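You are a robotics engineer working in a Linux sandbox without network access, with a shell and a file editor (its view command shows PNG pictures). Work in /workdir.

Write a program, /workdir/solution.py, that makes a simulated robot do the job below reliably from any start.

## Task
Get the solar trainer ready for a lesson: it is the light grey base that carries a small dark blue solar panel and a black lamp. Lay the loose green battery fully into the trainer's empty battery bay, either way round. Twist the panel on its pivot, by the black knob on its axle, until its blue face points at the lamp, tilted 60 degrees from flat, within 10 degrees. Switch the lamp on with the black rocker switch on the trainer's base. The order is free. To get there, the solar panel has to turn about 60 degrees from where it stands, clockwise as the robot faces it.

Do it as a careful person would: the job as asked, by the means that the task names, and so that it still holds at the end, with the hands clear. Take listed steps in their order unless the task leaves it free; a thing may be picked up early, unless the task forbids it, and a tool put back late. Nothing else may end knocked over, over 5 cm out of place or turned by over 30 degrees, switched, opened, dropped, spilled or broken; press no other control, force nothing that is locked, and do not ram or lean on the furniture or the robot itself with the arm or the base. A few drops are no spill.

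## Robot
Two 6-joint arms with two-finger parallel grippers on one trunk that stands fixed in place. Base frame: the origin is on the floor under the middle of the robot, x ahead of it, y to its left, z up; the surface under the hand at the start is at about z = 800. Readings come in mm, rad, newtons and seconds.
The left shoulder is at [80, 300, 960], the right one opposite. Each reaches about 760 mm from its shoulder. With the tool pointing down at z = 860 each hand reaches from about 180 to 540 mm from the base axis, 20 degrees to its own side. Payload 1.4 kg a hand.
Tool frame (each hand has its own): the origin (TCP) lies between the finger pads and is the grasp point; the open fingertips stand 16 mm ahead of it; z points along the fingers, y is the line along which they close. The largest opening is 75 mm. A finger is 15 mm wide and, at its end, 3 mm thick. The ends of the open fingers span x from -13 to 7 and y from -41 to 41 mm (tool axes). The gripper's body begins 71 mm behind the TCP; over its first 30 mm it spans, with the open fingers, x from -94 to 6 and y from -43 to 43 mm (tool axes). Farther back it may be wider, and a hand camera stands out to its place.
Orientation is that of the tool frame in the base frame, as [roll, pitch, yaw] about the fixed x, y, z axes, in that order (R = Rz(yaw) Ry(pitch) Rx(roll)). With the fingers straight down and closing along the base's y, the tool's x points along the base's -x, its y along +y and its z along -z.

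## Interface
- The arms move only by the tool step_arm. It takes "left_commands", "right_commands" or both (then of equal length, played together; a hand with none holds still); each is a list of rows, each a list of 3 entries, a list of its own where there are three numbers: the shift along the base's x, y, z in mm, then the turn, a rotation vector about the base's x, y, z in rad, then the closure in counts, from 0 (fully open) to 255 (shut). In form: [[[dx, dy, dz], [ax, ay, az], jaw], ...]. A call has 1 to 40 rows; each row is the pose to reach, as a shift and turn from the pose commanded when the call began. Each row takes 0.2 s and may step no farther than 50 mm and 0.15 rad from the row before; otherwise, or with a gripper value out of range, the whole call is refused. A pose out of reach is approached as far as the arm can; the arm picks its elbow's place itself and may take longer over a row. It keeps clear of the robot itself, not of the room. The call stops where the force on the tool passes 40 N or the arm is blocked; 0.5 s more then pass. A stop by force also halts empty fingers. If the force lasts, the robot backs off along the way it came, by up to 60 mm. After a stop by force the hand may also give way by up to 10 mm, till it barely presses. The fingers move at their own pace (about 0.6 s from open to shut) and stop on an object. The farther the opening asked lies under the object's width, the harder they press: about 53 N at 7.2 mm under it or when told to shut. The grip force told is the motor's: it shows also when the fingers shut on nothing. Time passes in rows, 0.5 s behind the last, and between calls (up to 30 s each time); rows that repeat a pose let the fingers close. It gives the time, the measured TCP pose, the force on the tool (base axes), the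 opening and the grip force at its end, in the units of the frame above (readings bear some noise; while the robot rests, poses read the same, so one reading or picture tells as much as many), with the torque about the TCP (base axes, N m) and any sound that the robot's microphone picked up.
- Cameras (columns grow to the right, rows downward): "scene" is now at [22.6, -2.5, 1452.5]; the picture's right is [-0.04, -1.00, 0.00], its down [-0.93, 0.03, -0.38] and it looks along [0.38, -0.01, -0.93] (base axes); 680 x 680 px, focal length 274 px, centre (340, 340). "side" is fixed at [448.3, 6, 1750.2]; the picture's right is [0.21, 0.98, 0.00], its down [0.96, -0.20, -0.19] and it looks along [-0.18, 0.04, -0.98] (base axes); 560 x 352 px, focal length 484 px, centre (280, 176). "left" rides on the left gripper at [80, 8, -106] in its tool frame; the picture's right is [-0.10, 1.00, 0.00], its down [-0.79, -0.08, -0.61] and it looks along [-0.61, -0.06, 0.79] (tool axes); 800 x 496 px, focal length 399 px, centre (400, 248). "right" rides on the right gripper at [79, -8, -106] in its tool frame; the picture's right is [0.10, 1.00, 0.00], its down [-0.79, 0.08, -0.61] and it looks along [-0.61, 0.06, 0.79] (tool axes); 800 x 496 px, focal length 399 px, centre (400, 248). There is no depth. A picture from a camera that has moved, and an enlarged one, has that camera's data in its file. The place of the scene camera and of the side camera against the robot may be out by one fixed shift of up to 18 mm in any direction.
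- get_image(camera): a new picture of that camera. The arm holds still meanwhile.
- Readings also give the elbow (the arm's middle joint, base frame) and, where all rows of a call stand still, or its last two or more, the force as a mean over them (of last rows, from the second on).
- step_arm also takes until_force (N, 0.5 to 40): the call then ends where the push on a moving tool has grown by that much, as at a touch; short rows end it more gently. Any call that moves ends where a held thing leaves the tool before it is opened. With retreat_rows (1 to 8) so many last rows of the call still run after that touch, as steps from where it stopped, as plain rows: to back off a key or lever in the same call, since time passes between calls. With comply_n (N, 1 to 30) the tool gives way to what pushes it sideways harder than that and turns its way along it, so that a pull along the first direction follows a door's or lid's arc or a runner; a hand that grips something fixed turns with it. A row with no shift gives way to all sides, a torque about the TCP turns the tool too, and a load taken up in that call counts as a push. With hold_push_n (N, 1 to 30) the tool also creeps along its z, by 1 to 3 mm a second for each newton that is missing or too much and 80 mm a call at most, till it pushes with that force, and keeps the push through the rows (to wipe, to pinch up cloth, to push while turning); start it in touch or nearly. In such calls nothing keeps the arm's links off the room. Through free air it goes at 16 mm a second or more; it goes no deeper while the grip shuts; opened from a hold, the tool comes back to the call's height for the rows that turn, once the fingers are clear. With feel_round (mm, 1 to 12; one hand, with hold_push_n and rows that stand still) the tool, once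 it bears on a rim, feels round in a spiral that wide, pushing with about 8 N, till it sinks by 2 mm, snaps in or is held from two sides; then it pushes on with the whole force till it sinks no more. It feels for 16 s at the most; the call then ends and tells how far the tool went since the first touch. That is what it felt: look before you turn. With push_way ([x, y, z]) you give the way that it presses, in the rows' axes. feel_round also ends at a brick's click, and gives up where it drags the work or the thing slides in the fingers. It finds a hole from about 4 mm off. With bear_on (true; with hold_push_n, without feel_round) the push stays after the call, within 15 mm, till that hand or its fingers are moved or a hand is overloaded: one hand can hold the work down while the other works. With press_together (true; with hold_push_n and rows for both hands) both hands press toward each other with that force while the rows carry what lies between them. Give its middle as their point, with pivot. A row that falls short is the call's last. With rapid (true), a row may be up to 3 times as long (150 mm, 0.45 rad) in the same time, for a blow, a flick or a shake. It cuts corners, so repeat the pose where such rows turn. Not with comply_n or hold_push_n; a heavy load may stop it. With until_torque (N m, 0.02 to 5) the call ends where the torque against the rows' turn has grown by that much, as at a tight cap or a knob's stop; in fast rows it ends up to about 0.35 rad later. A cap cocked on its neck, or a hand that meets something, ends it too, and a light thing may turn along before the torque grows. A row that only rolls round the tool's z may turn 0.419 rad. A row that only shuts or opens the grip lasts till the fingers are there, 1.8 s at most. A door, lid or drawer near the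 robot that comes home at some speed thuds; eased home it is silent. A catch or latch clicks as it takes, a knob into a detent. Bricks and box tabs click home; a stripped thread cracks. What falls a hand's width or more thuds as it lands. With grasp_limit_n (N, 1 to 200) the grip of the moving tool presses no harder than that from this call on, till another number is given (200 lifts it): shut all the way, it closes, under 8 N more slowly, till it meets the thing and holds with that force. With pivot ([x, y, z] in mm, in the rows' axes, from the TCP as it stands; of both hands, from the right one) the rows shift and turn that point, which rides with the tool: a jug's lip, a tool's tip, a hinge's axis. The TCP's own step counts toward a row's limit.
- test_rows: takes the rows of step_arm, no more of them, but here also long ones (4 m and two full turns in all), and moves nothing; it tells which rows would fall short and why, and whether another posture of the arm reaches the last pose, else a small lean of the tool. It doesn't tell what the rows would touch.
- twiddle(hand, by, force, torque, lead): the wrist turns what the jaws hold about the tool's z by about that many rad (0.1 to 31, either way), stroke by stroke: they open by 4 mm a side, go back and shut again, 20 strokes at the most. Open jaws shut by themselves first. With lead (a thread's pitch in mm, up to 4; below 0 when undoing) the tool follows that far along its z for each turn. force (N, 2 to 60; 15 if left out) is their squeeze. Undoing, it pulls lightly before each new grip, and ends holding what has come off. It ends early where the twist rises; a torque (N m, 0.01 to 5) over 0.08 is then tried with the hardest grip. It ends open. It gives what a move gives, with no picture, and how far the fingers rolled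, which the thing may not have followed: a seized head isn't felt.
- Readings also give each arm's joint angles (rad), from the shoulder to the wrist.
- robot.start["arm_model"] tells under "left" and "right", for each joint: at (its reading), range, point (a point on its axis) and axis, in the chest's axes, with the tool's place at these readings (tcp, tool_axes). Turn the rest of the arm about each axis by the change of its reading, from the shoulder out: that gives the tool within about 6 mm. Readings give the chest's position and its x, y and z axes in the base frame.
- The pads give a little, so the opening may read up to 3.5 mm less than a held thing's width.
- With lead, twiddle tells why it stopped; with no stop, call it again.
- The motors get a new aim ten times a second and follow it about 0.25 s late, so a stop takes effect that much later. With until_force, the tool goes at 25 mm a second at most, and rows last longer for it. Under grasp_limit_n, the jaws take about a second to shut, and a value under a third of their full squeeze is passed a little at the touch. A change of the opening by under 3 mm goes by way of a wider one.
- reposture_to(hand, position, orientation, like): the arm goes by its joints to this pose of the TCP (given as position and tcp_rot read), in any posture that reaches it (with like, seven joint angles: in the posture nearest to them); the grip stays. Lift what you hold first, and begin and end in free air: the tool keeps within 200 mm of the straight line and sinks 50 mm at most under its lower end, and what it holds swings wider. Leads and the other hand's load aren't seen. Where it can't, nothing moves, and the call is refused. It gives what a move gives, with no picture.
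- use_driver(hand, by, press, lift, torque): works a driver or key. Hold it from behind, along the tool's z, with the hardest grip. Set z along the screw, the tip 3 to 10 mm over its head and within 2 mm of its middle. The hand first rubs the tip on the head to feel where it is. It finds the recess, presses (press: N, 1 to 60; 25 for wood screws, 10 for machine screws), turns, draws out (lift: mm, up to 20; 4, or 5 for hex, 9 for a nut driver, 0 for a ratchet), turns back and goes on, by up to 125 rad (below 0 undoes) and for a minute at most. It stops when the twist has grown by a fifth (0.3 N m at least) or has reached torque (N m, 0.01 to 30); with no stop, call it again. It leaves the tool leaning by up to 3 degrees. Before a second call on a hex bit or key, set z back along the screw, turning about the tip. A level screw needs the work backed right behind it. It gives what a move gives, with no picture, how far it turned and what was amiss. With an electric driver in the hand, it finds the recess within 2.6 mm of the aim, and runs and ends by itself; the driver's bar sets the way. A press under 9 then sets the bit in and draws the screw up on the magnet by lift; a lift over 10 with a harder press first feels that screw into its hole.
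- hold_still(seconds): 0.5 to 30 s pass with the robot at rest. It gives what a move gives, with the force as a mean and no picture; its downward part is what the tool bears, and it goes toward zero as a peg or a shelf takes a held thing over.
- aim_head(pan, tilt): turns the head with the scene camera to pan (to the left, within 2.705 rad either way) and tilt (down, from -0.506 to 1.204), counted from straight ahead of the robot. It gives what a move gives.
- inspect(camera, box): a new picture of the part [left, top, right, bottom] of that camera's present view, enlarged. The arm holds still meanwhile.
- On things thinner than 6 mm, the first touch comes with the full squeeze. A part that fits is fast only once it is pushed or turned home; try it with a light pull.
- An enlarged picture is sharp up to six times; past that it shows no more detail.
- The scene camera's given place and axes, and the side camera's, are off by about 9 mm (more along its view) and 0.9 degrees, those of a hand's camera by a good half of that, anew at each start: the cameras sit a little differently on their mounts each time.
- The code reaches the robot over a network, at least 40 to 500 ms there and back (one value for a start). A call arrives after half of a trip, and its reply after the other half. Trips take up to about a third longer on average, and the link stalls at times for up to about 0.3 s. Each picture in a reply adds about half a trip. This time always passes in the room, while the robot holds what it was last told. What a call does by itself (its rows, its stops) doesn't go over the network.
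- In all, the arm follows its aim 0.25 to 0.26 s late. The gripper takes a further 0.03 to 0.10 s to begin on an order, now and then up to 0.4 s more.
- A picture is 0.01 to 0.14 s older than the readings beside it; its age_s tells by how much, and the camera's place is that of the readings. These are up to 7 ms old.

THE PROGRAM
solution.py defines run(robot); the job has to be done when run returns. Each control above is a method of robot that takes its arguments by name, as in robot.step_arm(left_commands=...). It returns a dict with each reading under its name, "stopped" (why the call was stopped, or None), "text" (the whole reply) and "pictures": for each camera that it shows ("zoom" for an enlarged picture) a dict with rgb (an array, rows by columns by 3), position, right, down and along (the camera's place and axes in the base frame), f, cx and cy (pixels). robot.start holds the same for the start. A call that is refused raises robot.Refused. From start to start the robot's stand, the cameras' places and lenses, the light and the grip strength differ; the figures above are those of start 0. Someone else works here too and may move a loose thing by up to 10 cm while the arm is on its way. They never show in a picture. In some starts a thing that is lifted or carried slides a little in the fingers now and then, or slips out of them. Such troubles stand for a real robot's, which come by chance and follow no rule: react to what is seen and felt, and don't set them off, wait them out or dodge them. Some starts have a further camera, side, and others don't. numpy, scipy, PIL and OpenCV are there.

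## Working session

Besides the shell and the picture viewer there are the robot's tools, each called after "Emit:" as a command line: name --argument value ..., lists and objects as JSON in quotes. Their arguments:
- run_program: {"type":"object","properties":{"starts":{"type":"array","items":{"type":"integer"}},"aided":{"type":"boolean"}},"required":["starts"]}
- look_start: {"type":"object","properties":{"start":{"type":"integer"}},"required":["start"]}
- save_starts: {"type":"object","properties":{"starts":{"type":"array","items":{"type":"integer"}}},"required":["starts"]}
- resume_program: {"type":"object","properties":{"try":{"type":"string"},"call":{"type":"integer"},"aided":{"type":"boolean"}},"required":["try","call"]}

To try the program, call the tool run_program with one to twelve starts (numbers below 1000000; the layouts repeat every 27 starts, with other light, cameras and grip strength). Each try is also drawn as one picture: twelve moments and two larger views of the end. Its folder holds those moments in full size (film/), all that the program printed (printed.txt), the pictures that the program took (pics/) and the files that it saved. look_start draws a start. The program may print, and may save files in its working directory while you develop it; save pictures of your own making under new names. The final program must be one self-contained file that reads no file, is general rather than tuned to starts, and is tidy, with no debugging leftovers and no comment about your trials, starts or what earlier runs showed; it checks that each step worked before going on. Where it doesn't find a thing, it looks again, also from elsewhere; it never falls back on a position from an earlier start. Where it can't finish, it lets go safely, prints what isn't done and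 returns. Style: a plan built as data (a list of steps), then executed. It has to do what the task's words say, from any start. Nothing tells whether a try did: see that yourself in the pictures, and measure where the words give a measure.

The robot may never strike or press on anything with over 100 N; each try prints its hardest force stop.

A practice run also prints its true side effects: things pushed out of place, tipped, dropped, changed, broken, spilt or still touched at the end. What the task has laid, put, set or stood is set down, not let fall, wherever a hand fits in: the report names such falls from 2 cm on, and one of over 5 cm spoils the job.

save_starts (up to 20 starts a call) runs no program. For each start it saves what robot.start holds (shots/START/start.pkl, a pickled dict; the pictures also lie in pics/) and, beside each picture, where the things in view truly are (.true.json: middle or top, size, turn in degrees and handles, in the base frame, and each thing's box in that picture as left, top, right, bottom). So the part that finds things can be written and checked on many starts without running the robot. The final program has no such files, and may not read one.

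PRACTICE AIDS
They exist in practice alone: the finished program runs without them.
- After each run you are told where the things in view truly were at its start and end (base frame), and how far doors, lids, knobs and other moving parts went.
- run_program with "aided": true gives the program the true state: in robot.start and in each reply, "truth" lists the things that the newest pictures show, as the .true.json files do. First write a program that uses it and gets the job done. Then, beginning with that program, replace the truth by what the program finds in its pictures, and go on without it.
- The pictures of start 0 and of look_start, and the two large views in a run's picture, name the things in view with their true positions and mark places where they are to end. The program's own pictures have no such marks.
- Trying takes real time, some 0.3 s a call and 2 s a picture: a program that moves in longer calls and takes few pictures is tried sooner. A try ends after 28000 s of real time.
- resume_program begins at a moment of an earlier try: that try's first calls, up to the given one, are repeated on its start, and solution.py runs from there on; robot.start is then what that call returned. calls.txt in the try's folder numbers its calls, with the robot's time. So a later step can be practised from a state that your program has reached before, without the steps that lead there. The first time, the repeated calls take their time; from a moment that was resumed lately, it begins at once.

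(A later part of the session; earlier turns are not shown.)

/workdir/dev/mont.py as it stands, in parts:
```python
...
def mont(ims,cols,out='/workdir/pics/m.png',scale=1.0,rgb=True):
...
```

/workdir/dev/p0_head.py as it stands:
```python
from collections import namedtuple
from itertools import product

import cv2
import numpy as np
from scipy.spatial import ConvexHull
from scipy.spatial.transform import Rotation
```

```bash
cd /workdir/dev && cat p4_job.py
```

```text
# ---------------------------------------------------------------- what the robot knows and sees

BENCH_HEIGHT = 800.
HEAD_AIMS = [(.1, 1.), (.45, .9), (-.35, .9), (.1, .7)]
RESTS = {'left': Pose([270, 360, 965], attitude(0, 15, 0)), 'right': Pose([250, -380, 950], attitude(0, 15, 0))}
Sight = namedtuple('Sight', 'picture camera hiding')


class World:
    def __init__(self, robot):
        self.robot, self.readings = robot, dict(robot.start)
        self.trainer = Pose([0, 0, BENCH_HEIGHT])     # its frame in the robot's base frame
        self.head = None                              # the scene camera in the trainer's frame
        self.panel = 0.
        self.rocker = -ROCKER_TILT
        self.lenses = {}
        self.arms = {side: Arm(self, side) for side in ('left', 'right')}

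    def call(self, control, **arguments):
        reply = getattr(self.robot, control)(**arguments)
        self.readings.update(reply)
        return reply

    @property
    def parts(self):
        return trainer_parts(self.panel, self.rocker)

    def picture(self, name):
        self.lenses[name] = Picture(self.call('get_image', camera=name)['pictures'][name])
        return self.lenses[name]

    def enlarged(self, name, camera, points):
        """An enlarged picture of the part of a camera's view that holds these points."""
        lens = self.lenses[name]
        spots = lens.pixels(camera, points)
        low, high = spots.min(0), spots.max(0)
        size = lens.size * np.clip(((high - low) / lens.size).max(), 1 / 6, 1)
        corner = np.clip((low + high - size) / 2, 0, lens.size - size)
        return Picture(self.call('inspect', camera=name, box=[int(v) for v in (*corner, *(corner + size))])['pictures']['zoom'])

    def locate_camera(self, picture, guess, spread, search, hand=(), panel_spread=.01):
        """The camera's pose from the trainer's outlines, and the panel's angle; hand lists parts in the camera's axes."""
        def scene(v):
            camera = guess.nudged(v)
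            return camera, trainer_parts(self.panel + v[6], self.rocker) + [(s, camera @ pose) for s, pose in hand]

        spread = [spread[0]] * 3 + [spread[1]] * 3 + [panel_spread]
        fit = fit_outlines([(picture, scene)], np.zeros(7), spread, TRAINER_CUES)
        if search and (fit.share < .8 or fit.count < 150):
            fits = [fit]
            for roll in (0, -.05, .05):
                start = np.r_[0, 0, 0, guess.R[:, 2] * roll, 0]
                for du, dv in picture.best_shifts(*scene(start), TRAINER_CUES, search, 3):
                    aim = np.r_[0, 0, 0, guess.R @ [dv, -du, 0] / picture.f, 0]
                    fits.append(fit_outlines([(picture, scene)], start + aim, spread, TRAINER_CUES))
            fit = best_fit(fits)
        return guess.nudged(fit.values), fit

    # ---- the scene camera

    def trainer_candidates(self, picture):
        """Poses in the base frame where a light grey patch of the base's size shows."""
        cell, xs, ys = 4., np.arange(100, 1000, 4.), np.arange(-700, 700, 4.)
        grid = np.stack([*np.meshgrid(xs, ys, indexing='ij'), np.full((len(xs), len(ys)), BENCH_HEIGHT + BASE_SIZE[2])], -1)
        top = cv2.remap(picture.rgb, picture.pixels(picture.told, grid).astype(np.float32), None, cv2.INTER_LINEAR).astype(np.float32)
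        grey = ((top.max(2) - top.min(2) < .25 * top.max(2)) & (top.mean(2) > .6 * np.median(top.mean(2)))).astype(np.float32)
        offsets = np.stack(np.meshgrid(*[np.arange(-55, 56) * cell] * 2, indexing='ij'), -1)
        yaws, scores = np.arange(-90, 90, 4), []
        for yaw in yaws:
            outside = (abs(offsets @ about(Z_AXIS, yaw)[:2, :2]) - BASE_SIZE[:2] / 2).max(2)
            inner, ring = outside < 0, (outside > 10) & (outside < 35)
            scores.append(cv2.filter2D(grey, -1, (inner / inner.sum() - ring / ring.sum()).astype(np.float32)))
        score, yaw, poses = np.max(scores, 0), yaws[np.argmax(scores, 0)], []
        for _ in range(3):
            i, j = np.unravel_index(score.argmax(), score.shape)
            poses.append(Pose([xs[i], ys[j], BENCH_HEIGHT], about(Z_AXIS, yaw[i, j])))
            score[max(0, i - 20):i + 20, max(0, j - 20):j + 20] = -1
        return poses

    def trainer_picture(self, camera):
        return self.enlarged('scene', camera, np.vstack([box([0, 0, 40], [200, 340, 80]), box([0, -110, 160], [90, 100, 80])]))

    def find_trainer(self):
        for pan, tilt in HEAD_AIMS:
            self.call('aim_head', pan=pan, tilt=tilt)
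            whole = self.picture('scene')
            for place in self.trainer_candidates(whole):
                picture = self.trainer_picture(place.inverse() @ whole.told)
                for flip in (0, 180):
                    guess = (place @ Pose(R=about(Z_AXIS, flip))).inverse() @ whole.told
                    camera, fit = self.locate_camera(picture, guess, (40, .08), 70)
                    if fit.share > .55 and fit.count > 300:
                        heading = about(Z_AXIS, Rotation.from_matrix(whole.told.R @ camera.R.T).as_euler('xyz', True)[2])
                        self.trainer = Pose([*(whole.told.p - heading @ camera.p)[:2], BENCH_HEIGHT], heading)
                        self.head = camera
                        return
        raise Trouble('the trainer is not to be seen')

    def overview(self):
        """A new enlarged picture of the trainer from the head; the trainer is sought anew if it has moved."""
        picture = self.trainer_picture(self.head)
        camera, fit = self.locate_camera(picture, self.head, (3, .005), 0)
        if fit.share < .5 or np.linalg.norm(camera(self.head.inverse()(BAY)) - BAY) > 4:
            self.find_trainer()
            return self.trainer_picture(self.head)
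        self.head = camera
        return picture

    def measure_panel(self):
        picture = self.overview()
        views = [(picture, lambda v: (self.head, trainer_parts(v[0], self.rocker)))]
        fit = best_fit([fit_outlines(views, [angle], [200], ('face',)) for angle in range(0, 90, 8)])
        if fit.share < .5:
            raise Trouble("the panel's face is not to be seen")
        self.panel = fit.values[0]
        return self.panel

    # ---- the hand cameras

    def calibrate(self, arm):
        """Finds how the camera sits on the hand from the outline of the open fingers."""
        picture = self.picture(arm.side)
        told, parts = arm.read_pose.inverse() @ picture.told, hand_parts(Pose(), arm.width)
        views, fits = [(picture, lambda v: (told.nudged(v), parts))], []
        for depth in (0, -7, 7):
            guess = told.shifted(depth * told.R[:, 2])
            for shift in picture.best_shifts(guess, parts, ('finger',), 40, 2):
                start = guess.p - told.p - told.R[:, :2] @ shift * np.linalg.norm(guess.p) / picture.f
                fits.append(fit_outlines(views, [*start, 0, 0, 0], [4] * 3 + [.005] * 3, ('finger',)))
        fit = best_fit(fits)
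        if fit.share > .7:
            arm.mount = told.nudged(fit.values)

    def look(self, arm, afresh=False, needed=True, panel_spread=.01):
        """Sets the arm's pose right by its camera's view of the trainer."""
        picture = self.picture(arm.side)
        hand = hand_parts(arm.mount.inverse(), arm.width) + (cell_parts(arm.mount.inverse() @ arm.held) if arm.held else [])
        camera, fit = self.locate_camera(picture, arm.tool @ arm.mount, (15, .06) if afresh else (4, .015),
                                         90 if afresh else 30, hand, panel_spread)
        if fit.share > .5 and fit.count > 70:
            arm.set_right(camera @ arm.mount.inverse())
            self.panel += fit.values[6]
        elif needed:
            raise Trouble(f'the {arm.side} camera does not make out the trainer')
        return Sight(picture, arm.tool @ arm.mount, hand_parts(arm.tool, arm.width))

    # ---- the cell

    def fit_cell(self, sights, guess, spread, reaches=(12, 8, 5, 3, 2, 2)):
        """The cell's pose from its green outline; spread gives the doubt in x, y, z (mm), tilt and heading (rad)."""
        across = unit(np.cross(Z_AXIS, guess.R[:, 0]))

        def pose(v):
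            return guess.nudged(np.r_[v[:3], across * v[3] + Z_AXIS * v[4]])

        views = [(s.picture, lambda v, s=s: (s.camera, cell_parts(pose(v)) + self.parts + s.hiding)) for s in sights]
        fit = fit_outlines(views, np.zeros(5), spread, ('green',), reaches)
        return pose(fit.values), fit

    def green_patches(self, sight):
        """Guesses of a level cell's pose, one for each green patch of about its size."""
        picture = sight.picture
        r, g, b = cv2.split(cv2.GaussianBlur(picture.rgb, (0, 0), .7).astype(np.float32))
        count, labels = cv2.connectedComponents(((g > 1.35 * r + 6) & (g > 1.1 * b + 3)).astype(np.uint8))
        guesses = []
        for label in np.flatnonzero(np.bincount(labels.ravel(), minlength=count)[1:] >= 8) + 1:
            pixels = np.argwhere(labels == label)[:, ::-1]
            on_base = (abs(picture.on_level(sight.camera, pixels.mean(0), BAY[2])[:2]) < BASE_SIZE[:2] / 2).all()
            points = picture.on_level(sight.camera, pixels, BAY[2] if on_base else CELL_RADIUS)
            middle = points.mean(0)
            variances, axes = np.linalg.eigh(np.cov(points[:, :2].T))
            if 18 < np.sqrt(12 * variances[1]) < 70 and 5 < np.sqrt(12 * max(variances[0], 0)) < 32:
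                guesses.append(Pose(middle, about(Z_AXIS, np.degrees(np.arctan2(axes[1, 1], axes[0, 1])))))
        return guesses

    def goldness(self, sight, cell):
        """How yellow the picture is where this cell's gold end would be."""
        toward = unit(np.cross(cell.R[:, 0], np.cross(sight.camera.p - cell.p, cell.R[:, 0])))
        points = cell(np.outer(np.linspace(-22, -16, 5), X_AXIS)) + CELL_RADIUS * toward
        points = np.vstack([points + aside * np.cross(toward, cell.R[:, 0]) for aside in (-4, -2, 0, 2, 4)])
        u, v = np.rint(sight.picture.pixels(sight.camera, points)).astype(int).clip(0, sight.picture.size - 1).T
        r, g, b = sight.picture.rgb[v, u].T.astype(float)
        return np.median((np.minimum(r, g) - b) / (g + b + 20))

    def cell_from_patch(self, sight, patch, height_spread):
        options = []
        for flip in (0, 180):
            guess = patch @ Pose(R=about(Z_AXIS, flip)) @ Pose([-5.3, 0, 0])
            cell, fit = self.fit_cell([sight], guess, [10, 10, height_spread, .03, .4])
            options.append((self.goldness(sight, cell), cell, fit))
        return max(options, key=lambda option: option[0])[1:]

    def spot_cell(self):
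        """The green cell's pose as the head sees it, or None."""
        whole = Sight(self.picture('scene'), self.head, [])
        for patch in sorted(self.green_patches(whole), key=lambda pose: np.linalg.norm(pose.p))[:5]:
            if np.linalg.norm(patch.p) < 600:
                sight = Sight(self.enlarged('scene', self.head, box(patch.p, [90, 90, 20])), self.head, [])
                for closer in self.green_patches(sight):
                    cell, fit = self.cell_from_patch(sight, closer, .5)
                    if fit.share > .6 and fit.count > 30:
                        return cell
        return None


# ---------------------------------------------------------------- the job

PANEL_GOAL = 60.
CELL_GRIP = np.array([-1., 0., 12.])     # the tool point that grips the cell's axis
KNOB_GRIP = np.array([1., 0., 9.])


class Job:
    def __init__(self, robot):
        self.world = World(robot)
        self.left, self.right = self.world.arms['left'], self.world.arms['right']

    def rest_pose(self, arm):
        return self.world.trainer.inverse() @ RESTS[arm.side]

    def rest(self, arm):
        arm.travel(self.rest_pose(arm))

    def get_ready(self):
        for arm in (self.left, self.right):
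            rest = self.rest_pose(arm)
            arm.move(Pose([*arm.tool.p[:2], rest.p[2] - 30], rest.R), rest, step=25.)
            for _ in range(3):
                self.world.calibrate(arm)
                if arm.mount:
                    break
                arm.move(arm.tool.nudged([20, -20 * np.sign(rest.p[1]), -20, 0, .15, 0]))
            else:
                raise Trouble(f'the {arm.side} camera does not make out the fingers')
        self.world.find_trainer()

    # ---- the panel

    def panel_is_set(self):
        return abs(self.world.measure_panel() - PANEL_GOAL) < 5

    def knob_grip(self, arm, angle):
        """The grip on the knob that leaves most room while it turns by this angle."""
        options = []
        for pitch, roll in product((6, 10, 14, 18, 22, 28), (-35, -28, -20, -10)):
            grips = [tool_pose(KNOB + 2 * X_AXIS, attitude(0, pitch, roll + share * angle), KNOB_GRIP) for share in (-.5, 0, .6)]
            slack = arm.survey(grips, 40)[1]
            room = arm.survey([backed_off(grips[0], 20), grips[0]], 40, ignore=('knob',))[0]
            options.append((min(room, 20) + 100 * min(slack - .15, 0), grips[0]))
        score, grip = max(options, key=lambda option: option[0])
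        if score < -5:
            raise Trouble('the knob is out of reach')
        return grip

    def twist_panel(self):
        world, arm = self.world, self.left
        arm.travel(backed_off(self.knob_grip(arm, PANEL_GOAL - world.panel), 75), width=40)
        world.look(arm, afresh=True)
        grip = self.knob_grip(arm, PANEL_GOAL - world.panel)
        for distance in (35, 15):
            arm.settle(backed_off(grip, distance), within=2, rounds=3)
            world.look(arm)
        arm.settle(backed_off(grip, 7), within=1.5, rounds=2)
        arm.settle(grip, rounds=4)
        arm.grip(0, force=30)
        if abs(arm.width - 2 * KNOB_RADIUS) > 5:
            raise Trouble('the fingers missed the knob')
        world.look(arm)
        for _ in range(4):
            angle = np.clip(PANEL_GOAL - world.panel, -40, 40)
            if abs(angle) < 2:
                break
            start = arm.tool
            arc = [start.nudged([0, 0, 0, np.radians(a), 0, 0], KNOB) for a in np.linspace(0, angle, 2 + int(abs(angle) / 3))[1:]]
            if arm.survey(arc[-1:], arm.width)[1] < -.1:
                break
            arm.move(*arc)
            world.panel += np.degrees(rotvec_of(arm.tool.R @ start.R.T)[0])
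            world.look(arm, afresh=True, panel_spread=10)
        arm.grip(40)
        arm.move(backed_off(arm.tool, 60).shifted(8 * X_AXIS))
        self.rest(arm)

    # ---- the cell

    def cell_grip(self, arm, cell):
        """The best grip on a lying cell, with its score; below zero it is no good."""
        heading = np.degrees(np.arctan2(cell.R[1, 0], cell.R[0, 0]))
        options = []
        for flip, pitch, roll in product((0, 180), (12, 18, 24, 30), (0, -7, 7, -14, 14)):
            grip = tool_pose(cell.p, attitude(heading + flip, pitch, roll), CELL_GRIP)
            room, slack = arm.survey([grip.shifted(35 * Z_AXIS), grip], 30, ignore=('bay',))
            options.append((min(room - 4, 4) * 3 + 100 * min(slack - .2, 0) + 12 - .2 * pitch - .4 * abs(roll), grip))
        return max(options, key=lambda option: option[0])

    def see_cell(self, arm, expected, afresh=False):
        """The lying cell's pose as the hand's camera sees it, or None if it isn't where it was expected."""
        sight = self.world.look(arm, afresh, needed=False)
        for patch in self.world.green_patches(sight):
            if np.linalg.norm(patch.p - expected.p) < 30:
                guess = Pose([*(patch.p - 5.3 * expected.R[:, 0])[:2], expected.p[2]], expected.R)
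                close = sight._replace(picture=self.world.enlarged(arm.side, sight.camera, guess(box([0, 0, 0], [80, 50, 20]))))
                cell, fit = self.world.fit_cell([close], guess, [10, 10, 4, .03, .2], (16, 12, 8, 5, 3, 2, 2))
                if fit.share > .6 and fit.count > 25:
                    return cell
        return None

    def pick_cell(self, arm, cell, grip):
        in_cell = cell.inverse() @ grip
        arm.travel(grip.shifted(40 * Z_AXIS), width=32)
        for height in (18, 7, 0):
            cell = self.see_cell(arm, cell, afresh=height > 10)
            if cell is None:
                raise Trouble('the cell is no longer where it was')
            arm.settle((cell @ in_cell).shifted(height * Z_AXIS), within=1.5 if height else 1, rounds=3)
        arm.grip(0, force=30)
        if not 9 < arm.width < 16:
            raise Trouble('the fingers missed the cell')
        arm.held = arm.tool.inverse() @ cell
        arm.move(arm.tool.shifted(22 * Z_AXIS), step=6.)

    def see_held_cell(self, arm, sight):
        guess = arm.tool @ arm.held
        close = sight._replace(picture=self.world.enlarged(arm.side, sight.camera, guess(box([0, 0, 0], [76, 40, 20]))))
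        cell, fit = self.world.fit_cell([close], guess, [4, 2, 3, .1, .03])
        if fit.share < .5:
            raise Trouble('the held cell is not to be seen')
        arm.held = arm.tool.inverse() @ cell

    def bay_pose(self, arm, height):
        """The tool's pose that holds the cell level over the bay, leaning away from the lamp."""
        axis = arm.held.R[:, 0] * -np.sign(arm.held.R[0, 0])
        R = attitude(0, np.degrees(np.arctan2(axis[2], -axis[0])), -16)
        R = about(Z_AXIS, -np.degrees(np.arctan2((R @ axis)[1], (R @ axis)[0]))) @ R
        return tool_pose(BAY + height * Z_AXIS, R, arm.held.p)

    def lay_cell(self):
        world, arm = self.world, self.left
        cell = world.spot_cell()
        score, grip = self.cell_grip(arm, cell)
        self.pick_cell(arm, cell, grip)
        arm.travel(self.bay_pose(arm, 18).shifted(-90 * X_AXIS))
        self.see_held_cell(arm, world.look(arm, afresh=True))
        arm.settle(self.bay_pose(arm, 18).shifted(-90 * X_AXIS), within=3, rounds=2)
        for height in (18, 12, 8, 6, 4):
            arm.settle(self.bay_pose(arm, height), within=.8, rounds=4)
            self.see_held_cell(arm, world.look(arm))
        arm.grip(24)
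        arm.held = None
        arm.move(backed_off(arm.tool, 25), step=5.)
        self.see_cell(arm, Pose(BAY, cell.R))
        self.rest(arm)

    # ---- the lamp

    def press_switch(self):
        world, arm = self.world, self.right
        R = attitude(-30, 0, 40)
        heights = FINGER_END @ R[2]
        tip = FINGER_END[heights < heights.min() + 1].mean(0)
        touch = tool_pose(Pose(ROCKER, about(Y_AXIS, -ROCKER_TILT))([8, 0, 4]), R, tip)
        arm.travel(backed_off(touch, 60).shifted(10 * Z_AXIS), width=0)
        world.look(arm, afresh=True)
        for back, height in ((25, 12), (0, 12), (0, 6)):
            arm.settle(backed_off(touch, back).shifted(height * Z_AXIS), within=1, rounds=4)
            world.look(arm)
        for depth in (-3, 0, 2, 4, 4, 4):
            arm.move(touch.shifted(-depth * Z_AXIS), step=2.)
        arm.move(touch.shifted(14 * Z_AXIS), backed_off(touch, 25).shifted(14 * Z_AXIS), step=6.)
        world.look(arm)
        arm.move(backed_off(touch, 60).shifted(14 * Z_AXIS))
        self.rest(arm)


def run(robot):
    job = Job(robot)
    job.get_ready()
    job.panel_is_set()
    job.twist_panel()
    job.panel_is_set()
    job.lay_cell()
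    job.world.overview()
    job.press_switch()
    job.world.overview()
```

```bash
cd /workdir/dev && ./mk.sh p0_head.py p1_vision.py p2_models.py p3_arm.py p4_job.py dbg.py && python -c "import sys; sys.path.insert(0,'..'); import solution"
```

```text
(no output)
```

Emit:
run_program --starts '[0]' --aided true

```text
start 0: the program ran to its end; ended at 113 s after 90 calls; force stops 0; side effects: none; picture: runs/006_start0/film.png
truly, at the start (base frame, mm): green cell middle [335.0, -130.0, 807.0], turned -90.0 degrees; solar trainer right cell bay top [415.0, 87.0, 830.0], turned 90.0 degrees; solar panel middle [445.0, 190.0, 882.0], turned to 0.0 degrees (shut 0.0, open 80.0); solar trainer lamp switch middle [489.0, 20.0, 835.0], turned to -7.0 degrees (shut -7.0, open 7.0); distance sensor middle [428.0, 358.0, 811.0], turned 89.0 degrees; servo middle [431.0, 426.0, 825.0], turned 92.0 degrees; rover kit tray middle [440.0, 470.0, 815.0], turned 90.0 degrees; solar trainer middle [450.0, 130.0, 896.0], turned 90.0 degrees; robot wheel middle [492.0, 454.0, 816.0], turned 89.0 degrees; motor driver module middle [418.0, 490.0, 809.0], turned 91.0 degrees; small motor middle [504.0, 514.0, 812.0], turned 90.0 degrees; red cell middle [415.0, 53.0, 837.0], turned -90.0 degrees; small motor middle [503.0, 553.0, 812.0], turned 90.0 degrees; lab balance side door middle [630.0, -229.0, 992.0], slid to 0.0 (shut 0.0, open 108.0); purple cell middle [767.0, 124.0, 837.0], turned -90.0 degrees; stepper motor middle [690.0, -130.0, 828.0], turned 105.0 degrees
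truly, at the end (base frame, mm): green cell middle [419.0, 84.0, 840.0], turned -97.0 degrees; solar trainer right cell bay top [415.0, 87.0, 830.0], turned 90.0 degrees; solar panel middle [444.0, 190.0, 882.0], turned to 59.9 degrees (shut 0.0, open 80.0); solar trainer lamp switch middle [489.0, 20.0, 835.0], turned to -7.0 degrees (shut -7.0, open 7.0); red cell middle [415.0, 53.0, 837.0], turned -90.0 degrees; distance sensor middle [428.0, 358.0, 811.0], turned 89.0 degrees; servo middle [431.0, 426.0, 825.0], turned 92.0 degrees; motor driver module middle [418.0, 490.0, 809.0], turned 91.0 degrees; rover kit tray middle [440.0, 470.0, 815.0], turned 90.0 degrees; lab balance side door middle [630.0, -229.0, 992.0], slid to 0.0 (shut 0.0, open 108.0); robot wheel middle [492.0, 454.0, 816.0], turned 89.0 degrees; solar trainer middle [450.0, 130.0, 896.0], turned 90.0 degrees; balance pan middle [628.0, -330.0, 893.0], turned 90.0 degrees; small motor middle [504.0, 514.0, 812.0], turned 90.0 degrees; stepper motor middle [690.0, -130.0, 828.0], turned 105.0 degrees; small motor middle [503.0, 553.0, 812.0], turned 90.0 degrees
truly, parts that move: solar panel turns from 0 (shut) to 80 (open) degrees: 0 at the start, 0 to 59.9 on the way, 59.9 at the end; solar trainer lamp switch turns from -7 (shut) to 7 (open) degrees: -7 at the start, -7 to -7 on the way, -7 at the end; lab balance side door slides from 0 (shut) to 108 (open) mm: 0 at the start, 0 to 0 on the way, 0 at the end; dynamo crank turns from 0 (shut) to 360 (open) degrees: 0 at the start, 0 to 0 on the way, 0 at the end
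 on something outside); the commanded pose is now the measured one
[90 113s]     r 18 [225.5 356.  -39.4] -> tip [ -72.2 -270.   120. ] F [0.5, -1.0, 3.1] w 0.0 38.1
Traceback (most recent call last):
  File "solution.py", line 951, in run
    try: _run(robot)
         ~~~~^^^^^^^
  File "solution.py", line 900, in run
    job.press_switch()
    ~~~~~~~~~~~~~~~~^^
  File "solution.py", line 879, in press_switch
    arm.travel(backed_off(touch, 60).shifted(10 * Z_AXIS), width=0)
    ~~~~~~~~~~^^^^^^^^^^^^^^^^^^^^^^^^^^^^^^^^^^^^^^^^^^^^^^^^^^^^^
  File "solution.py", line 515, in travel
    self.move(*best[1], target, step=14. if self.held else 25., step_turn=.1)
    ~~~~~~~~~^^^^^^^^^^^^^^^^^^^^^^^^^^^^^^^^^^^^^^^^^^^^^^^^^^^^^^^^^^^^^^^^
  File "solution.py", line 452, in move
    raise Trouble(f'the {self.side} arm {stop}')
<run_path>.Trouble: the right arm stopped in row 15 (right hand): the arm was blocked (forearm on something outside); the commanded pose is now the measured one
---------------------------------------------------------------------------------------------------------------------------------------------------------------------------------------------------------------------------------------------------------------------------------------------------------------------------------------------------------------------------------------------------------------------------------------------------------------------------------------------------------------------------------------------------------------------------------------------------------------------------------------------------------------------------------------------------------------------------------------------------------------------------------------------------------------------------------------------------------------------------------------------------------------------------------------------------------------------------------------------------------------------------------------------------------------------------------------------------------------------------------------------------------------------------------------------------------------------------------------------------------------------------------------------------------------------------------------------------------------------------------------------------------------------------------------------------------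---------------------------------------------------------------------------------------------------
```

```bash
cd /workdir/runs/006_start0 && cut -c1-220 printed.txt | head -220; ls
```

```text
[1 3s]     l 11 [-128.3   60.4   78.8] -> tip [276.4 360.2 154.7] F [2.4, 0.7, 2.0] w 75.0 0.0
[2 3s] mount left [ 79.4  11.3 -99.9]
[3 6s]     r 10 [-58.2 -78.6  65.1] -> tip [ 254.5 -380.8  137.8] F [2.9, 0.1, 1.7] w 74.9 0.1
[4 6s] mount right [  78.    -9.7 -104.4]
[7 8s] cam 0.89/724 [ 2.3 10.3 -2.2] [-0.1  0.6 -1.7] panel 0.0
[7 8s] trainer [454. 126. 800.] [ 0.   0.  -0.3]
[8 8s] cam 0.88/719 [ 0.1 -0.   0.2] [-0.  0.  0.] panel 0.0
[8 8s] panel 0.0 0.0
[9 13s]     l 13 [226.9 -98.5 -48.7] -> tip [ 41.3 126.4 111.8] F [-7.6, -3.2, 0.1] w 40.0 0.1
[10 13s] cam 0.84/160 [5.  0.2 7.3] [-0.6  2.   1.1] panel 0.0
[11 16s]     l 9 [  3.5 -45.2 -11.8] -> tip [52.4 82.9 98.3] F [5.7, 3.0, -0.4] w 40.0 0.0
[12 18s]     l 2 [-1.9  1.4  4.4] -> tip [ 50.8  85.3 103. ] F [5.0, 1.4, -0.1] w 40.0 0.0
[13 18s] cam 0.91/203 [-0.7 -2.9 -3.1] [-0.2  0.4 -0.2] panel 0.0
[14 19s]     l 4 [  3.2 -12.8  -9.8] -> tip [53.7 68.5 92.5] F [4.4, 1.9, 0.6] w 40.0 0.0
[15 20s]     l 2 [-0.9  0.7 -2.8] -> tip [52.  68.6 88.6] F [5.5, 1.5, -0.3] w 40.0 0.1
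[16 20s] cam 0.93/186 [ 0.2  0.5 -0.3] [ 0.   0.  -0.1] panel 0.0
[17 22s]     l 3 [ 1.5 -5.8 -3.6] -> tip [54.6 64.4 86.4] F [4.6, 1.6, 0.9] w 40.0 0.1
[18 23s]     l 2 [-1.  -1.2 -1.7] -> tip [52.5 62.5 82.5] F [4.6, 0.9, 0.1] w 40.0 0.0
[19 24s]     l 2 [ 1.8 -4.7 -2.3] -> tip [51.4 57.4 82. ] F [-2.8, 0.4, -0.7] w 40.0 0.0
[20 25s]     l 2 [ 2.8  0.3 -1.8] -> tip [55.4 57.4 82.7] F [-5.1, -0.3, -0.2] w 40.0 0.1
[21 26s]     l 2 [-1.   0.4 -2.5] -> tip [57.3 57.6 82.7] F [0.5, 1.4, 0.5] w 40.0 0.1
[22 27s]     l 2 [-2.8  0.2 -2.5] -> tip [54.6 58.  80. ] F [-0.4, -0.6, 0.5] w 40.0 0.1
[23 30s]     l 4 [0. 0. 0.] -> tip [54.1 57.6 79.5] F [-0.2, -0.4, 0.8] w 23.4 27.3
[23 30s] grip (0,) 23.4 27.3 tip [54.1 57.6 79.5]
[24 30s] cam 0.92/150 [ 0.1 -0.5  0.2] [ 0.2 -0.1 -0.1] panel 0.0
[25 34s]     l 15 [-0.  -4.8  2.8] -> tip [55.7 57.9 79.9] F [-2.9, 0.9, 0.3] w 23.3 27.4
[26 34s] cam 0.98/363 [-2.8  0.7 -1.9] [ 0.3 -0.5  0.3] panel 38.0
[27 37s]     l 9 [-0.  -3.2  0. ] -> tip [53.3 60.7 78.8] F [-9.1, 3.6, -2.1] w 23.1 26.9
[28 37s] cam 0.99/274 [ 0.4  0.  -1. ] [ 0.2 -0.3 -0.1] panel 59.1
[29 40s]     l 4 [0. 0. 0.] -> tip [54.8 61.3 78.5] F [0.5, 0.3, -0.1] w 40.0 0.1
[29 40s] grip (40,) 40.0 0.1 tip [54.8 61.3 78.5]
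[30 41s]   !! left hand out of reach, approached as far as the arm can row 4 (row 4: joint 4 at its end (1 is at the shoulder); short by 12.0 mm and 0.0 rad)
[30 41s]     l 6 [  1.9 -11.7  58.5] -> tip [ 67.9  52.8 109.4] F [-10.5, 4.5, -3.6] w 40.0 0.0
[31 46s]     l 18 [-250.4  183.8   44. ] -> tip [-198.8  239.1  155.5] F [1.2, 1.1, 2.4] w 40.0 0.1
[32 46s] cam 0.82/671 [-0.1  0.7 -0.5] [-0.  -0.  -0.1] panel 59.1
[32 46s] panel 60.0 59.9
[34 46s] cell 0.71/70 [-105.3 -260.6    7. ] yaw 178.9 tilt 0.1 true [-115. -260.    7.] -90.0 90
[34 46s] cell 0.79/77 [-115.4 -260.7    7. ] yaw -0.2 tilt 0.1 true [-115. -260.    7.] -90.0 90
[35 52s]     l 22 [  78.6 -499.8 -109.2] -> tip [-115.8 -263.1   47.7] F [-3.0, 6.9, -0.4] w 32.1 0.0
[36 52s] cam 0.76/193 [-3.5 -3.2  0.2] [2.  0.4 0.3] panel 60.0
[37 52s] cell 0.96/90 [-120.2 -268.6   10.3] yaw 1.0 tilt 1.2 true [-115. -260.    7.] -90.0 90
[38 55s]     l 5 [ -1.8  -5.6 -19. ] -> tip [-120.  -267.    23.3] F [1.7, -2.7, 0.8] w 32.1 0.1
[39 56s]     l 2 [-1.2 -1.5  4.6] -> tip [-121.5 -267.8   22.5] F [1.6, -3.9, -0.9] w 32.1 0.1
[40 57s]     l 2 [ 0.3 -0.7  5.4] -> tip [-121.7 -267.9   23.9] F [2.5, -4.3, -1.4] w 32.1 0.0
[41 57s] cam 0.81/164 [-3.5 -1.4 -2.7] [ 0.  -0.3 -0.1] panel 60.0
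[42 57s] cell 0.94/88 [-123.1 -270.6   10.2] yaw 0.8 tilt 0.9 true [-115. -260.    7.] -90.0 90
[43 58s]     l 2 [ 0.8 -1.2 -4.9] -> tip [-124.9 -272.    21.4] F [2.1, -4.7, 0.4] w 32.1 0.1
[44 60s]     l 2 [ 0.9  1.3 -4.6] -> tip [-124.8 -270.9   18.1] F [0.6, -3.3, -0.2] w 32.1 0.0
[45 60s] cam 0.79/149 [-2.4 -1.   0.3] [ 0.1 -0.  -0.2] panel 60.0
[46 60s] cell 0.84/79 [-123.3 -271.     9.9] yaw 0.8 tilt 1.0 true [-115. -260.    7.] -90.0 90
[47 62s]     l 3 [ 2.9  0.9 -8.8] -> tip [-125.7 -271.3   12.2] F [-2.8, 3.4, -0.2] w 32.1 0.1
[48 63s]     l 2 [ 1.4  0.2 -2.5] -> tip [-124.4 -272.    13.4] F [-2.0, 3.0, 0.5] w 32.1 0.1
[49 64s]     l 2 [ 0.2  0.8 -3.7] -> tip [-123.1 -272.3   12.4] F [-3.4, 6.1, -0.2] w 32.1 0.0
[50 66s]     l 4 [0. 0. 0.] -> tip [-122.9 -272.4   12.3] F [-1.5, 1.3, 2.3] w 12.7 25.7
[50 66s] grip (0,) 12.7 25.7 tip [-122.9 -272.4   12.3]
[51 68s]     l 5 [ 0.  0. 22.] -> tip [-123.7 -269.8   25.4] F [-2.3, 4.1, -2.6] w 12.7 26.6
[52 72s]     l 18 [  0.5 229.4  31.8] -> tip [-122.   -45.6   57.7] F [1.9, -1.7, -1.3] w 12.7 26.0
[53 72s] cam 0.77/211 [ 8.6  8.6 -0.5] [-1.1  0.4 -0.8] panel 60.0
[54 72s] cell 0.74/23 [-116.   -40.4   55.5] yaw 0.3 tilt -0.7 true [-117.  -40.   56.] -90.0 88
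[55 75s]     l 3 [-9.2 -2.6 -0.5] -> tip [-123.3  -40.5   58.3] F [2.9, -0.9, -0.1] w 12.7 26.1
[56 79s]     l 16 [89.8 -2.6 -1.6] -> tip [-35.5 -44.2  59.8] F [-3.0, -0.1, -0.8] w 12.7 26.3
[57 80s]     l 2 [ 2.3  1.6 -3. ] -> tip [-33.2 -42.6  56.4] F [-4.5, 1.1, -0.8] w 12.7 25.7
[58 80s] cam 0.85/333 [ 0.2 -1.3  0.2] [-0.3  0.1  0.1] panel 60.0
[59 80s] cell 0.78/25 [-35.9 -44.5  55.6] yaw -0.1 tilt -0.6 true [-36. -44.  55.] -90.0 89
[60 82s]     l 3 [ 0.7  1.5 -6.6] -> tip [-30.5 -43.2  51.6] F [3.7, -3.3, 1.4] w 12.7 26.4
[61 83s]     l 2 [-1.9  0.6 -1.6] -> tip [-33.2 -42.   47.4] F [1.3, -1.6, 1.2] w 12.7 26.4
[62 84s]     l 2 [ 0.8 -0.6  2.5] -> tip [-33.3 -41.5  45.8] F [0.2, -0.9, -0.7] w 12.7 25.8
[63 85s]     l 2 [ 0.9 -1.1  4.1] -> tip [-34.3 -42.2  46.7] F [1.3, -1.0, -2.4] w 12.7 26.3
[64 85s] cam 0.83/312 [ 0.3  1.1 -0.2] [0.  0.1 0.1] panel 60.0
[65 85s] cell 0.82/27 [-37.2 -41.2  45.6] yaw 0.1 tilt -0.9 true [-37. -41.  45.] -90.0 89
[66 87s]     l 2 [ 2.  -1.8 -0.6] -> tip [-29.4 -42.7  48.9] F [5.4, -1.0, 0.1] w 12.7 26.0
[67 88s]     l 2 [-2.3 -0.  -3. ] -> tip [-32.  -41.9  45.5] F [4.1, -1.2, -0.3] w 12.7 26.1
[68 89s]     l 2 [ 0.2 -0.8  0.4] -> tip [-32.3 -41.9  45.5] F [-0.3, -0.5, -1.9] w 12.7 25.8
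[69 90s]     l 2 [ 0.5 -0.8  0.4] -> tip [-31.7 -43.   46.7] F [-0.3, 0.2, -1.7] w 12.7 26.2
[70 90s] cam 0.83/316 [ 0.4  0.5 -0.3] [-0.  -0.1  0.1] panel 60.0
[71 90s] cell 0.79/26 [-34.2 -42.5  45.6] yaw -0.0 tilt 0.6 true [-34. -43.  45.] -90.0 90
[72 92s]     l 2 [-0.7 -0.5 -2.6] -> tip [-31.5 -43.   47.8] F [-1.0, 1.1, 0.4] w 12.7 26.4
[73 93s]     l 2 [-0.3  0.3 -3.9] -> tip [-31.6 -42.7  45.9] F [-2.5, 1.4, 0.4] w 12.7 26.6
[74 94s]     l 2 [-0.3 -0.  -2.1] -> tip [-30.1 -43.8  45.3] F [-1.3, 0.2, 1.4] w 12.7 26.1
[75 95s]     l 2 [-1.7  1.1 -1.4] -> tip [-30.5 -44.   44.5] F [0.4, 1.2, 1.4] w 12.7 26.6
[76 95s] cam 0.82/307 [ 0.2 -0.1  0.4] [ 0.1 -0.  -0. ] panel 60.0
[77 95s] cell 0.76/25 [-33.8 -44.2  44.2] yaw -0.1 tilt 0.1 true [-33. -44.  43.] -90.0 90
[78 96s]     l 2 [-1.2  1.2 -3.2] -> tip [-28.9 -43.9  44. ] F [0.0, -0.7, 4.7] w 12.7 25.4
[79 98s]     l 2 [-2.6  1.  -2.3] -> tip [-29.2 -44.7  44.1] F [2.2, -0.7, 3.8] w 12.7 26.3
[80 99s]     l 2 [-2.3  1.8 -2.4] -> tip [-29.2 -44.6  44. ] F [0.9, -0.1, 3.7] w 12.7 26.3
[81 100s]     l 2 [-2.2  1.7 -2.2] -> tip [-28.9 -44.2  43.7] F [2.4, -2.0, 4.5] w 12.7 26.1
[82 100s] cam 0.83/297 [-0.2 -0.4  0.3] [-0.1 -0.1 -0.1] panel 60.0
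[83 100s] cell 0.79/27 [-33.2 -45.   43.8] yaw -0.2 tilt 0.8 true [-32. -45.  43.] -90.0 91
[84 102s]   !! left hand out of reach, approached as far as the arm can row 1 (row 1: the arm can't take that pose from this posture; short by 0.0 mm and 0.052 rad)
[84 102s]     l 4 [0. 0. 0.] -> tip [-27.1 -47.7  46.7] F [0.5, 1.0, -0.4] w 24.0 0.0
[84 102s] grip (24,) 24.0 0.0 tip [-27.1 -47.7  46.7]
[85 104s]     l 7 [-8.7  7.1 22.3] -> tip [-47.7 -35.8  52.9] F [3.0, -2.6, -0.4] w 24.0 0.1
[86 104s] cam 0.73/295 [-0.7 -0.9 -0.5] [-0.1  0.2 -0.1] panel 60.0
[87 104s] cell 0.89/85 [-26.  -46.3  40.4] yaw -7.1 tilt 0.4 true [-31. -46.  40.] -97.0 97
[88 110s]     l 17 [-131.1  267.3  102.2] -> tip [-185.4  237.5  155.5] F [-1.8, -0.8, -2.0] w 24.0 0.0
[89 110s] cam 0.89/730 [-0.2  0.7  0.8] [ 0.   0.  -0.1] panel 60.0
[90 113s] STOP stopped in row 15 (right hand): the arm was blocked (forearm on something outside); the commanded pose is now the measured one
[90 113s]     r 18 [225.5 356.  -39.4] -> tip [ -72.2 -270.   120. ] F [0.5, -1.0, 3.1] w 0.0 38.1
Traceback (most recent call last):
  File "solution.py", line 951, in run
    try: _run(robot)
         ~~~~^^^^^^^
  File "solution.py", line 900, in run
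    job.press_switch()
    ~~~~~~~~~~~~~~~~^^
  File "solution.py", line 879, in press_switch
    arm.travel(backed_off(touch, 60).shifted(10 * Z_AXIS), width=0)
    ~~~~~~~~~~^^^^^^^^^^^^^^^^^^^^^^^^^^^^^^^^^^^^^^^^^^^^^^^^^^^^^
  File "solution.py", line 515, in travel
    self.move(*best[1], target, step=14. if self.held else 25., step_turn=.1)
    ~~~~~~~~~^^^^^^^^^^^^^^^^^^^^^^^^^^^^^^^^^^^^^^^^^^^^^^^^^^^^^^^^^^^^^^^^
  File "solution.py", line 452, in move
    raise Trouble(f'the {self.side} arm {stop}')
<run_path>.Trouble: the right arm stopped in row 15 (right hand): the arm was blocked (forearm on something outside); the commanded pose is now the measured one
----------------------------------------------------------------------------------------------------------------------------------------------------------------------------------------------------------------------------
calls.txt
film
film.png
ov_007_cam.jpg
ov_008_cam.jpg
ov_010_cam.jpg
ov_013_cam.jpg
ov_016_cam.jpg
ov_024_cam.jpg
ov_026_cam.jpg
ov_028_cam.jpg
ov_032_cam.jpg
ov_034_cell0.jpg
ov_036_cam.jpg
ov_037_cell0.jpg
ov_041_cam.jpg
ov_042_cell0.jpg
ov_045_cam.jpg
ov_046_cell0.jpg
ov_053_cam.jpg
ov_054_cell0.jpg
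ov_058_cam.jpg
ov_059_cell0.jpg
ov_064_cam.jpg
ov_065_cell0.jpg
ov_070_cam.jpg
ov_071_cell0.jpg
ov_076_cam.jpg
ov_077_cell0.jpg
ov_082_cam.jpg
ov_083_cell0.jpg
ov_086_cam.jpg
ov_087_cell0.jpg
ov_089_cam.jpg
pics
printed.txt
shots.pkl
solution.py
```

View /workdir/runs/006_start0/film.png

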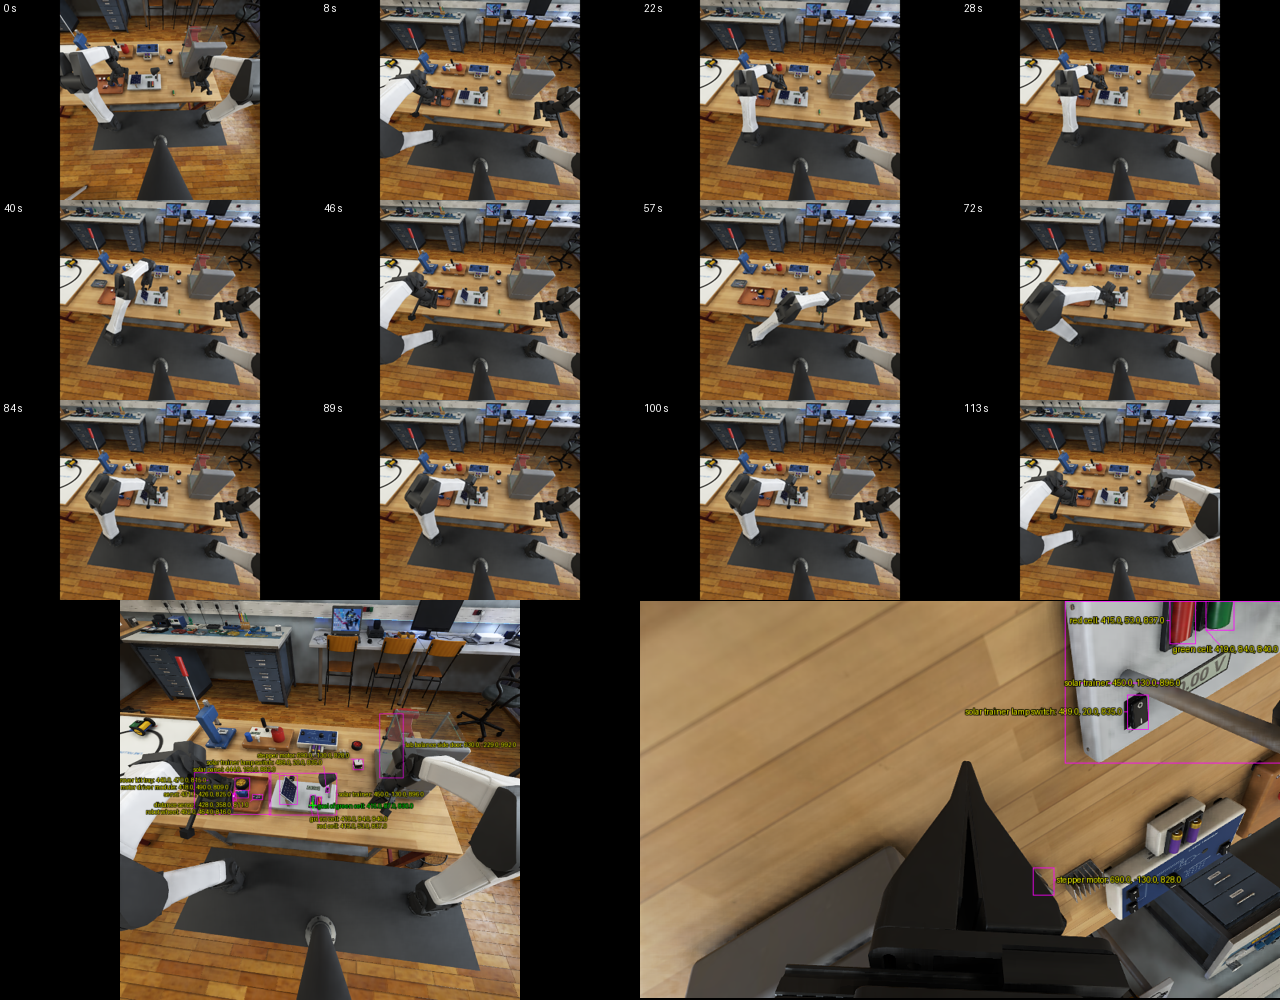

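```bash
cd /workdir/runs/006_start0 && ls film pics | head -60; tail -5 calls.txt | cut -c1-300; cd /workdir/dev; python -c "
from mont import mont
import cv2
r='/workdir/runs/006_start0/'
mont([cv2.imread(r+f) for f in ['ov_016_cam.jpg','ov_028_cam.jpg','ov_045_cam.jpg','ov_046_cell0.jpg','ov_082_cam.jpg','ov_083_cell0.jpg','ov_086_cam.jpg','ov_087_cell0.jpg']],2,scale=.9,rgb=False)
"; cat mont.py
```

```text
film:
00_0s.png
01_8s.png
02_22s.png
03_28s.png
04_40s.png
05_46s.png
06_57s.png
07_72s.png
08_84s.png
09_89s.png
10_100s.png
11_113s.png

pics:
000_left.json
000_left.png
000_right.json
000_right.png
000_scene.json
000_scene.png
000_side.json
000_side.png
002_left.json
002_left.png
005_right.json
005_right.png
007_scene.json
007_scene.png
008_zoom.json
008_zoom.png
009_zoom.json
009_zoom.png
011_left.json
011_left.png
015_left.json
015_left.png
018_left.json
018_left.png
028_left.json
028_left.png
031_left.json
031_left.png
033_left.json
033_left.png
039_zoom.json
039_zoom.png
040_scene.json
040_scene.png
041_zoom.json
041_zoom.png
044_left.json
044_left.png
045_zoom.json
045_zoom.png
049_left.json
049_left.png
051_zoom.json
051_zoom.png
054_left.json
86 104.0 s get_image
87 105.1 s inspect
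88 109.5 s step_arm
89 109.6 s inspect
90 113.4 s step_arm
import cv2,numpy as np,pickle,sys
def mont(ims,cols,out='/workdir/pics/m.png',scale=1.0,rgb=True):
    h=max(i.shape[0] for i in ims);w=max(i.shape[1] for i in ims)
    rows=(len(ims)+cols-1)//cols
    M=np.zeros((rows*h,cols*w,3),np.uint8)
    for k,i in enumerate(ims):
        M[k//cols*h:k//cols*h+i.shape[0],k%cols*w:k%cols*w+i.shape[1]]=i[...,::-1] if rgb else i
    if scale!=1: M=cv2.resize(M,None,fx=scale,fy=scale,interpolation=cv2.INTER_AREA)
    cv2.imwrite(out,M)
```

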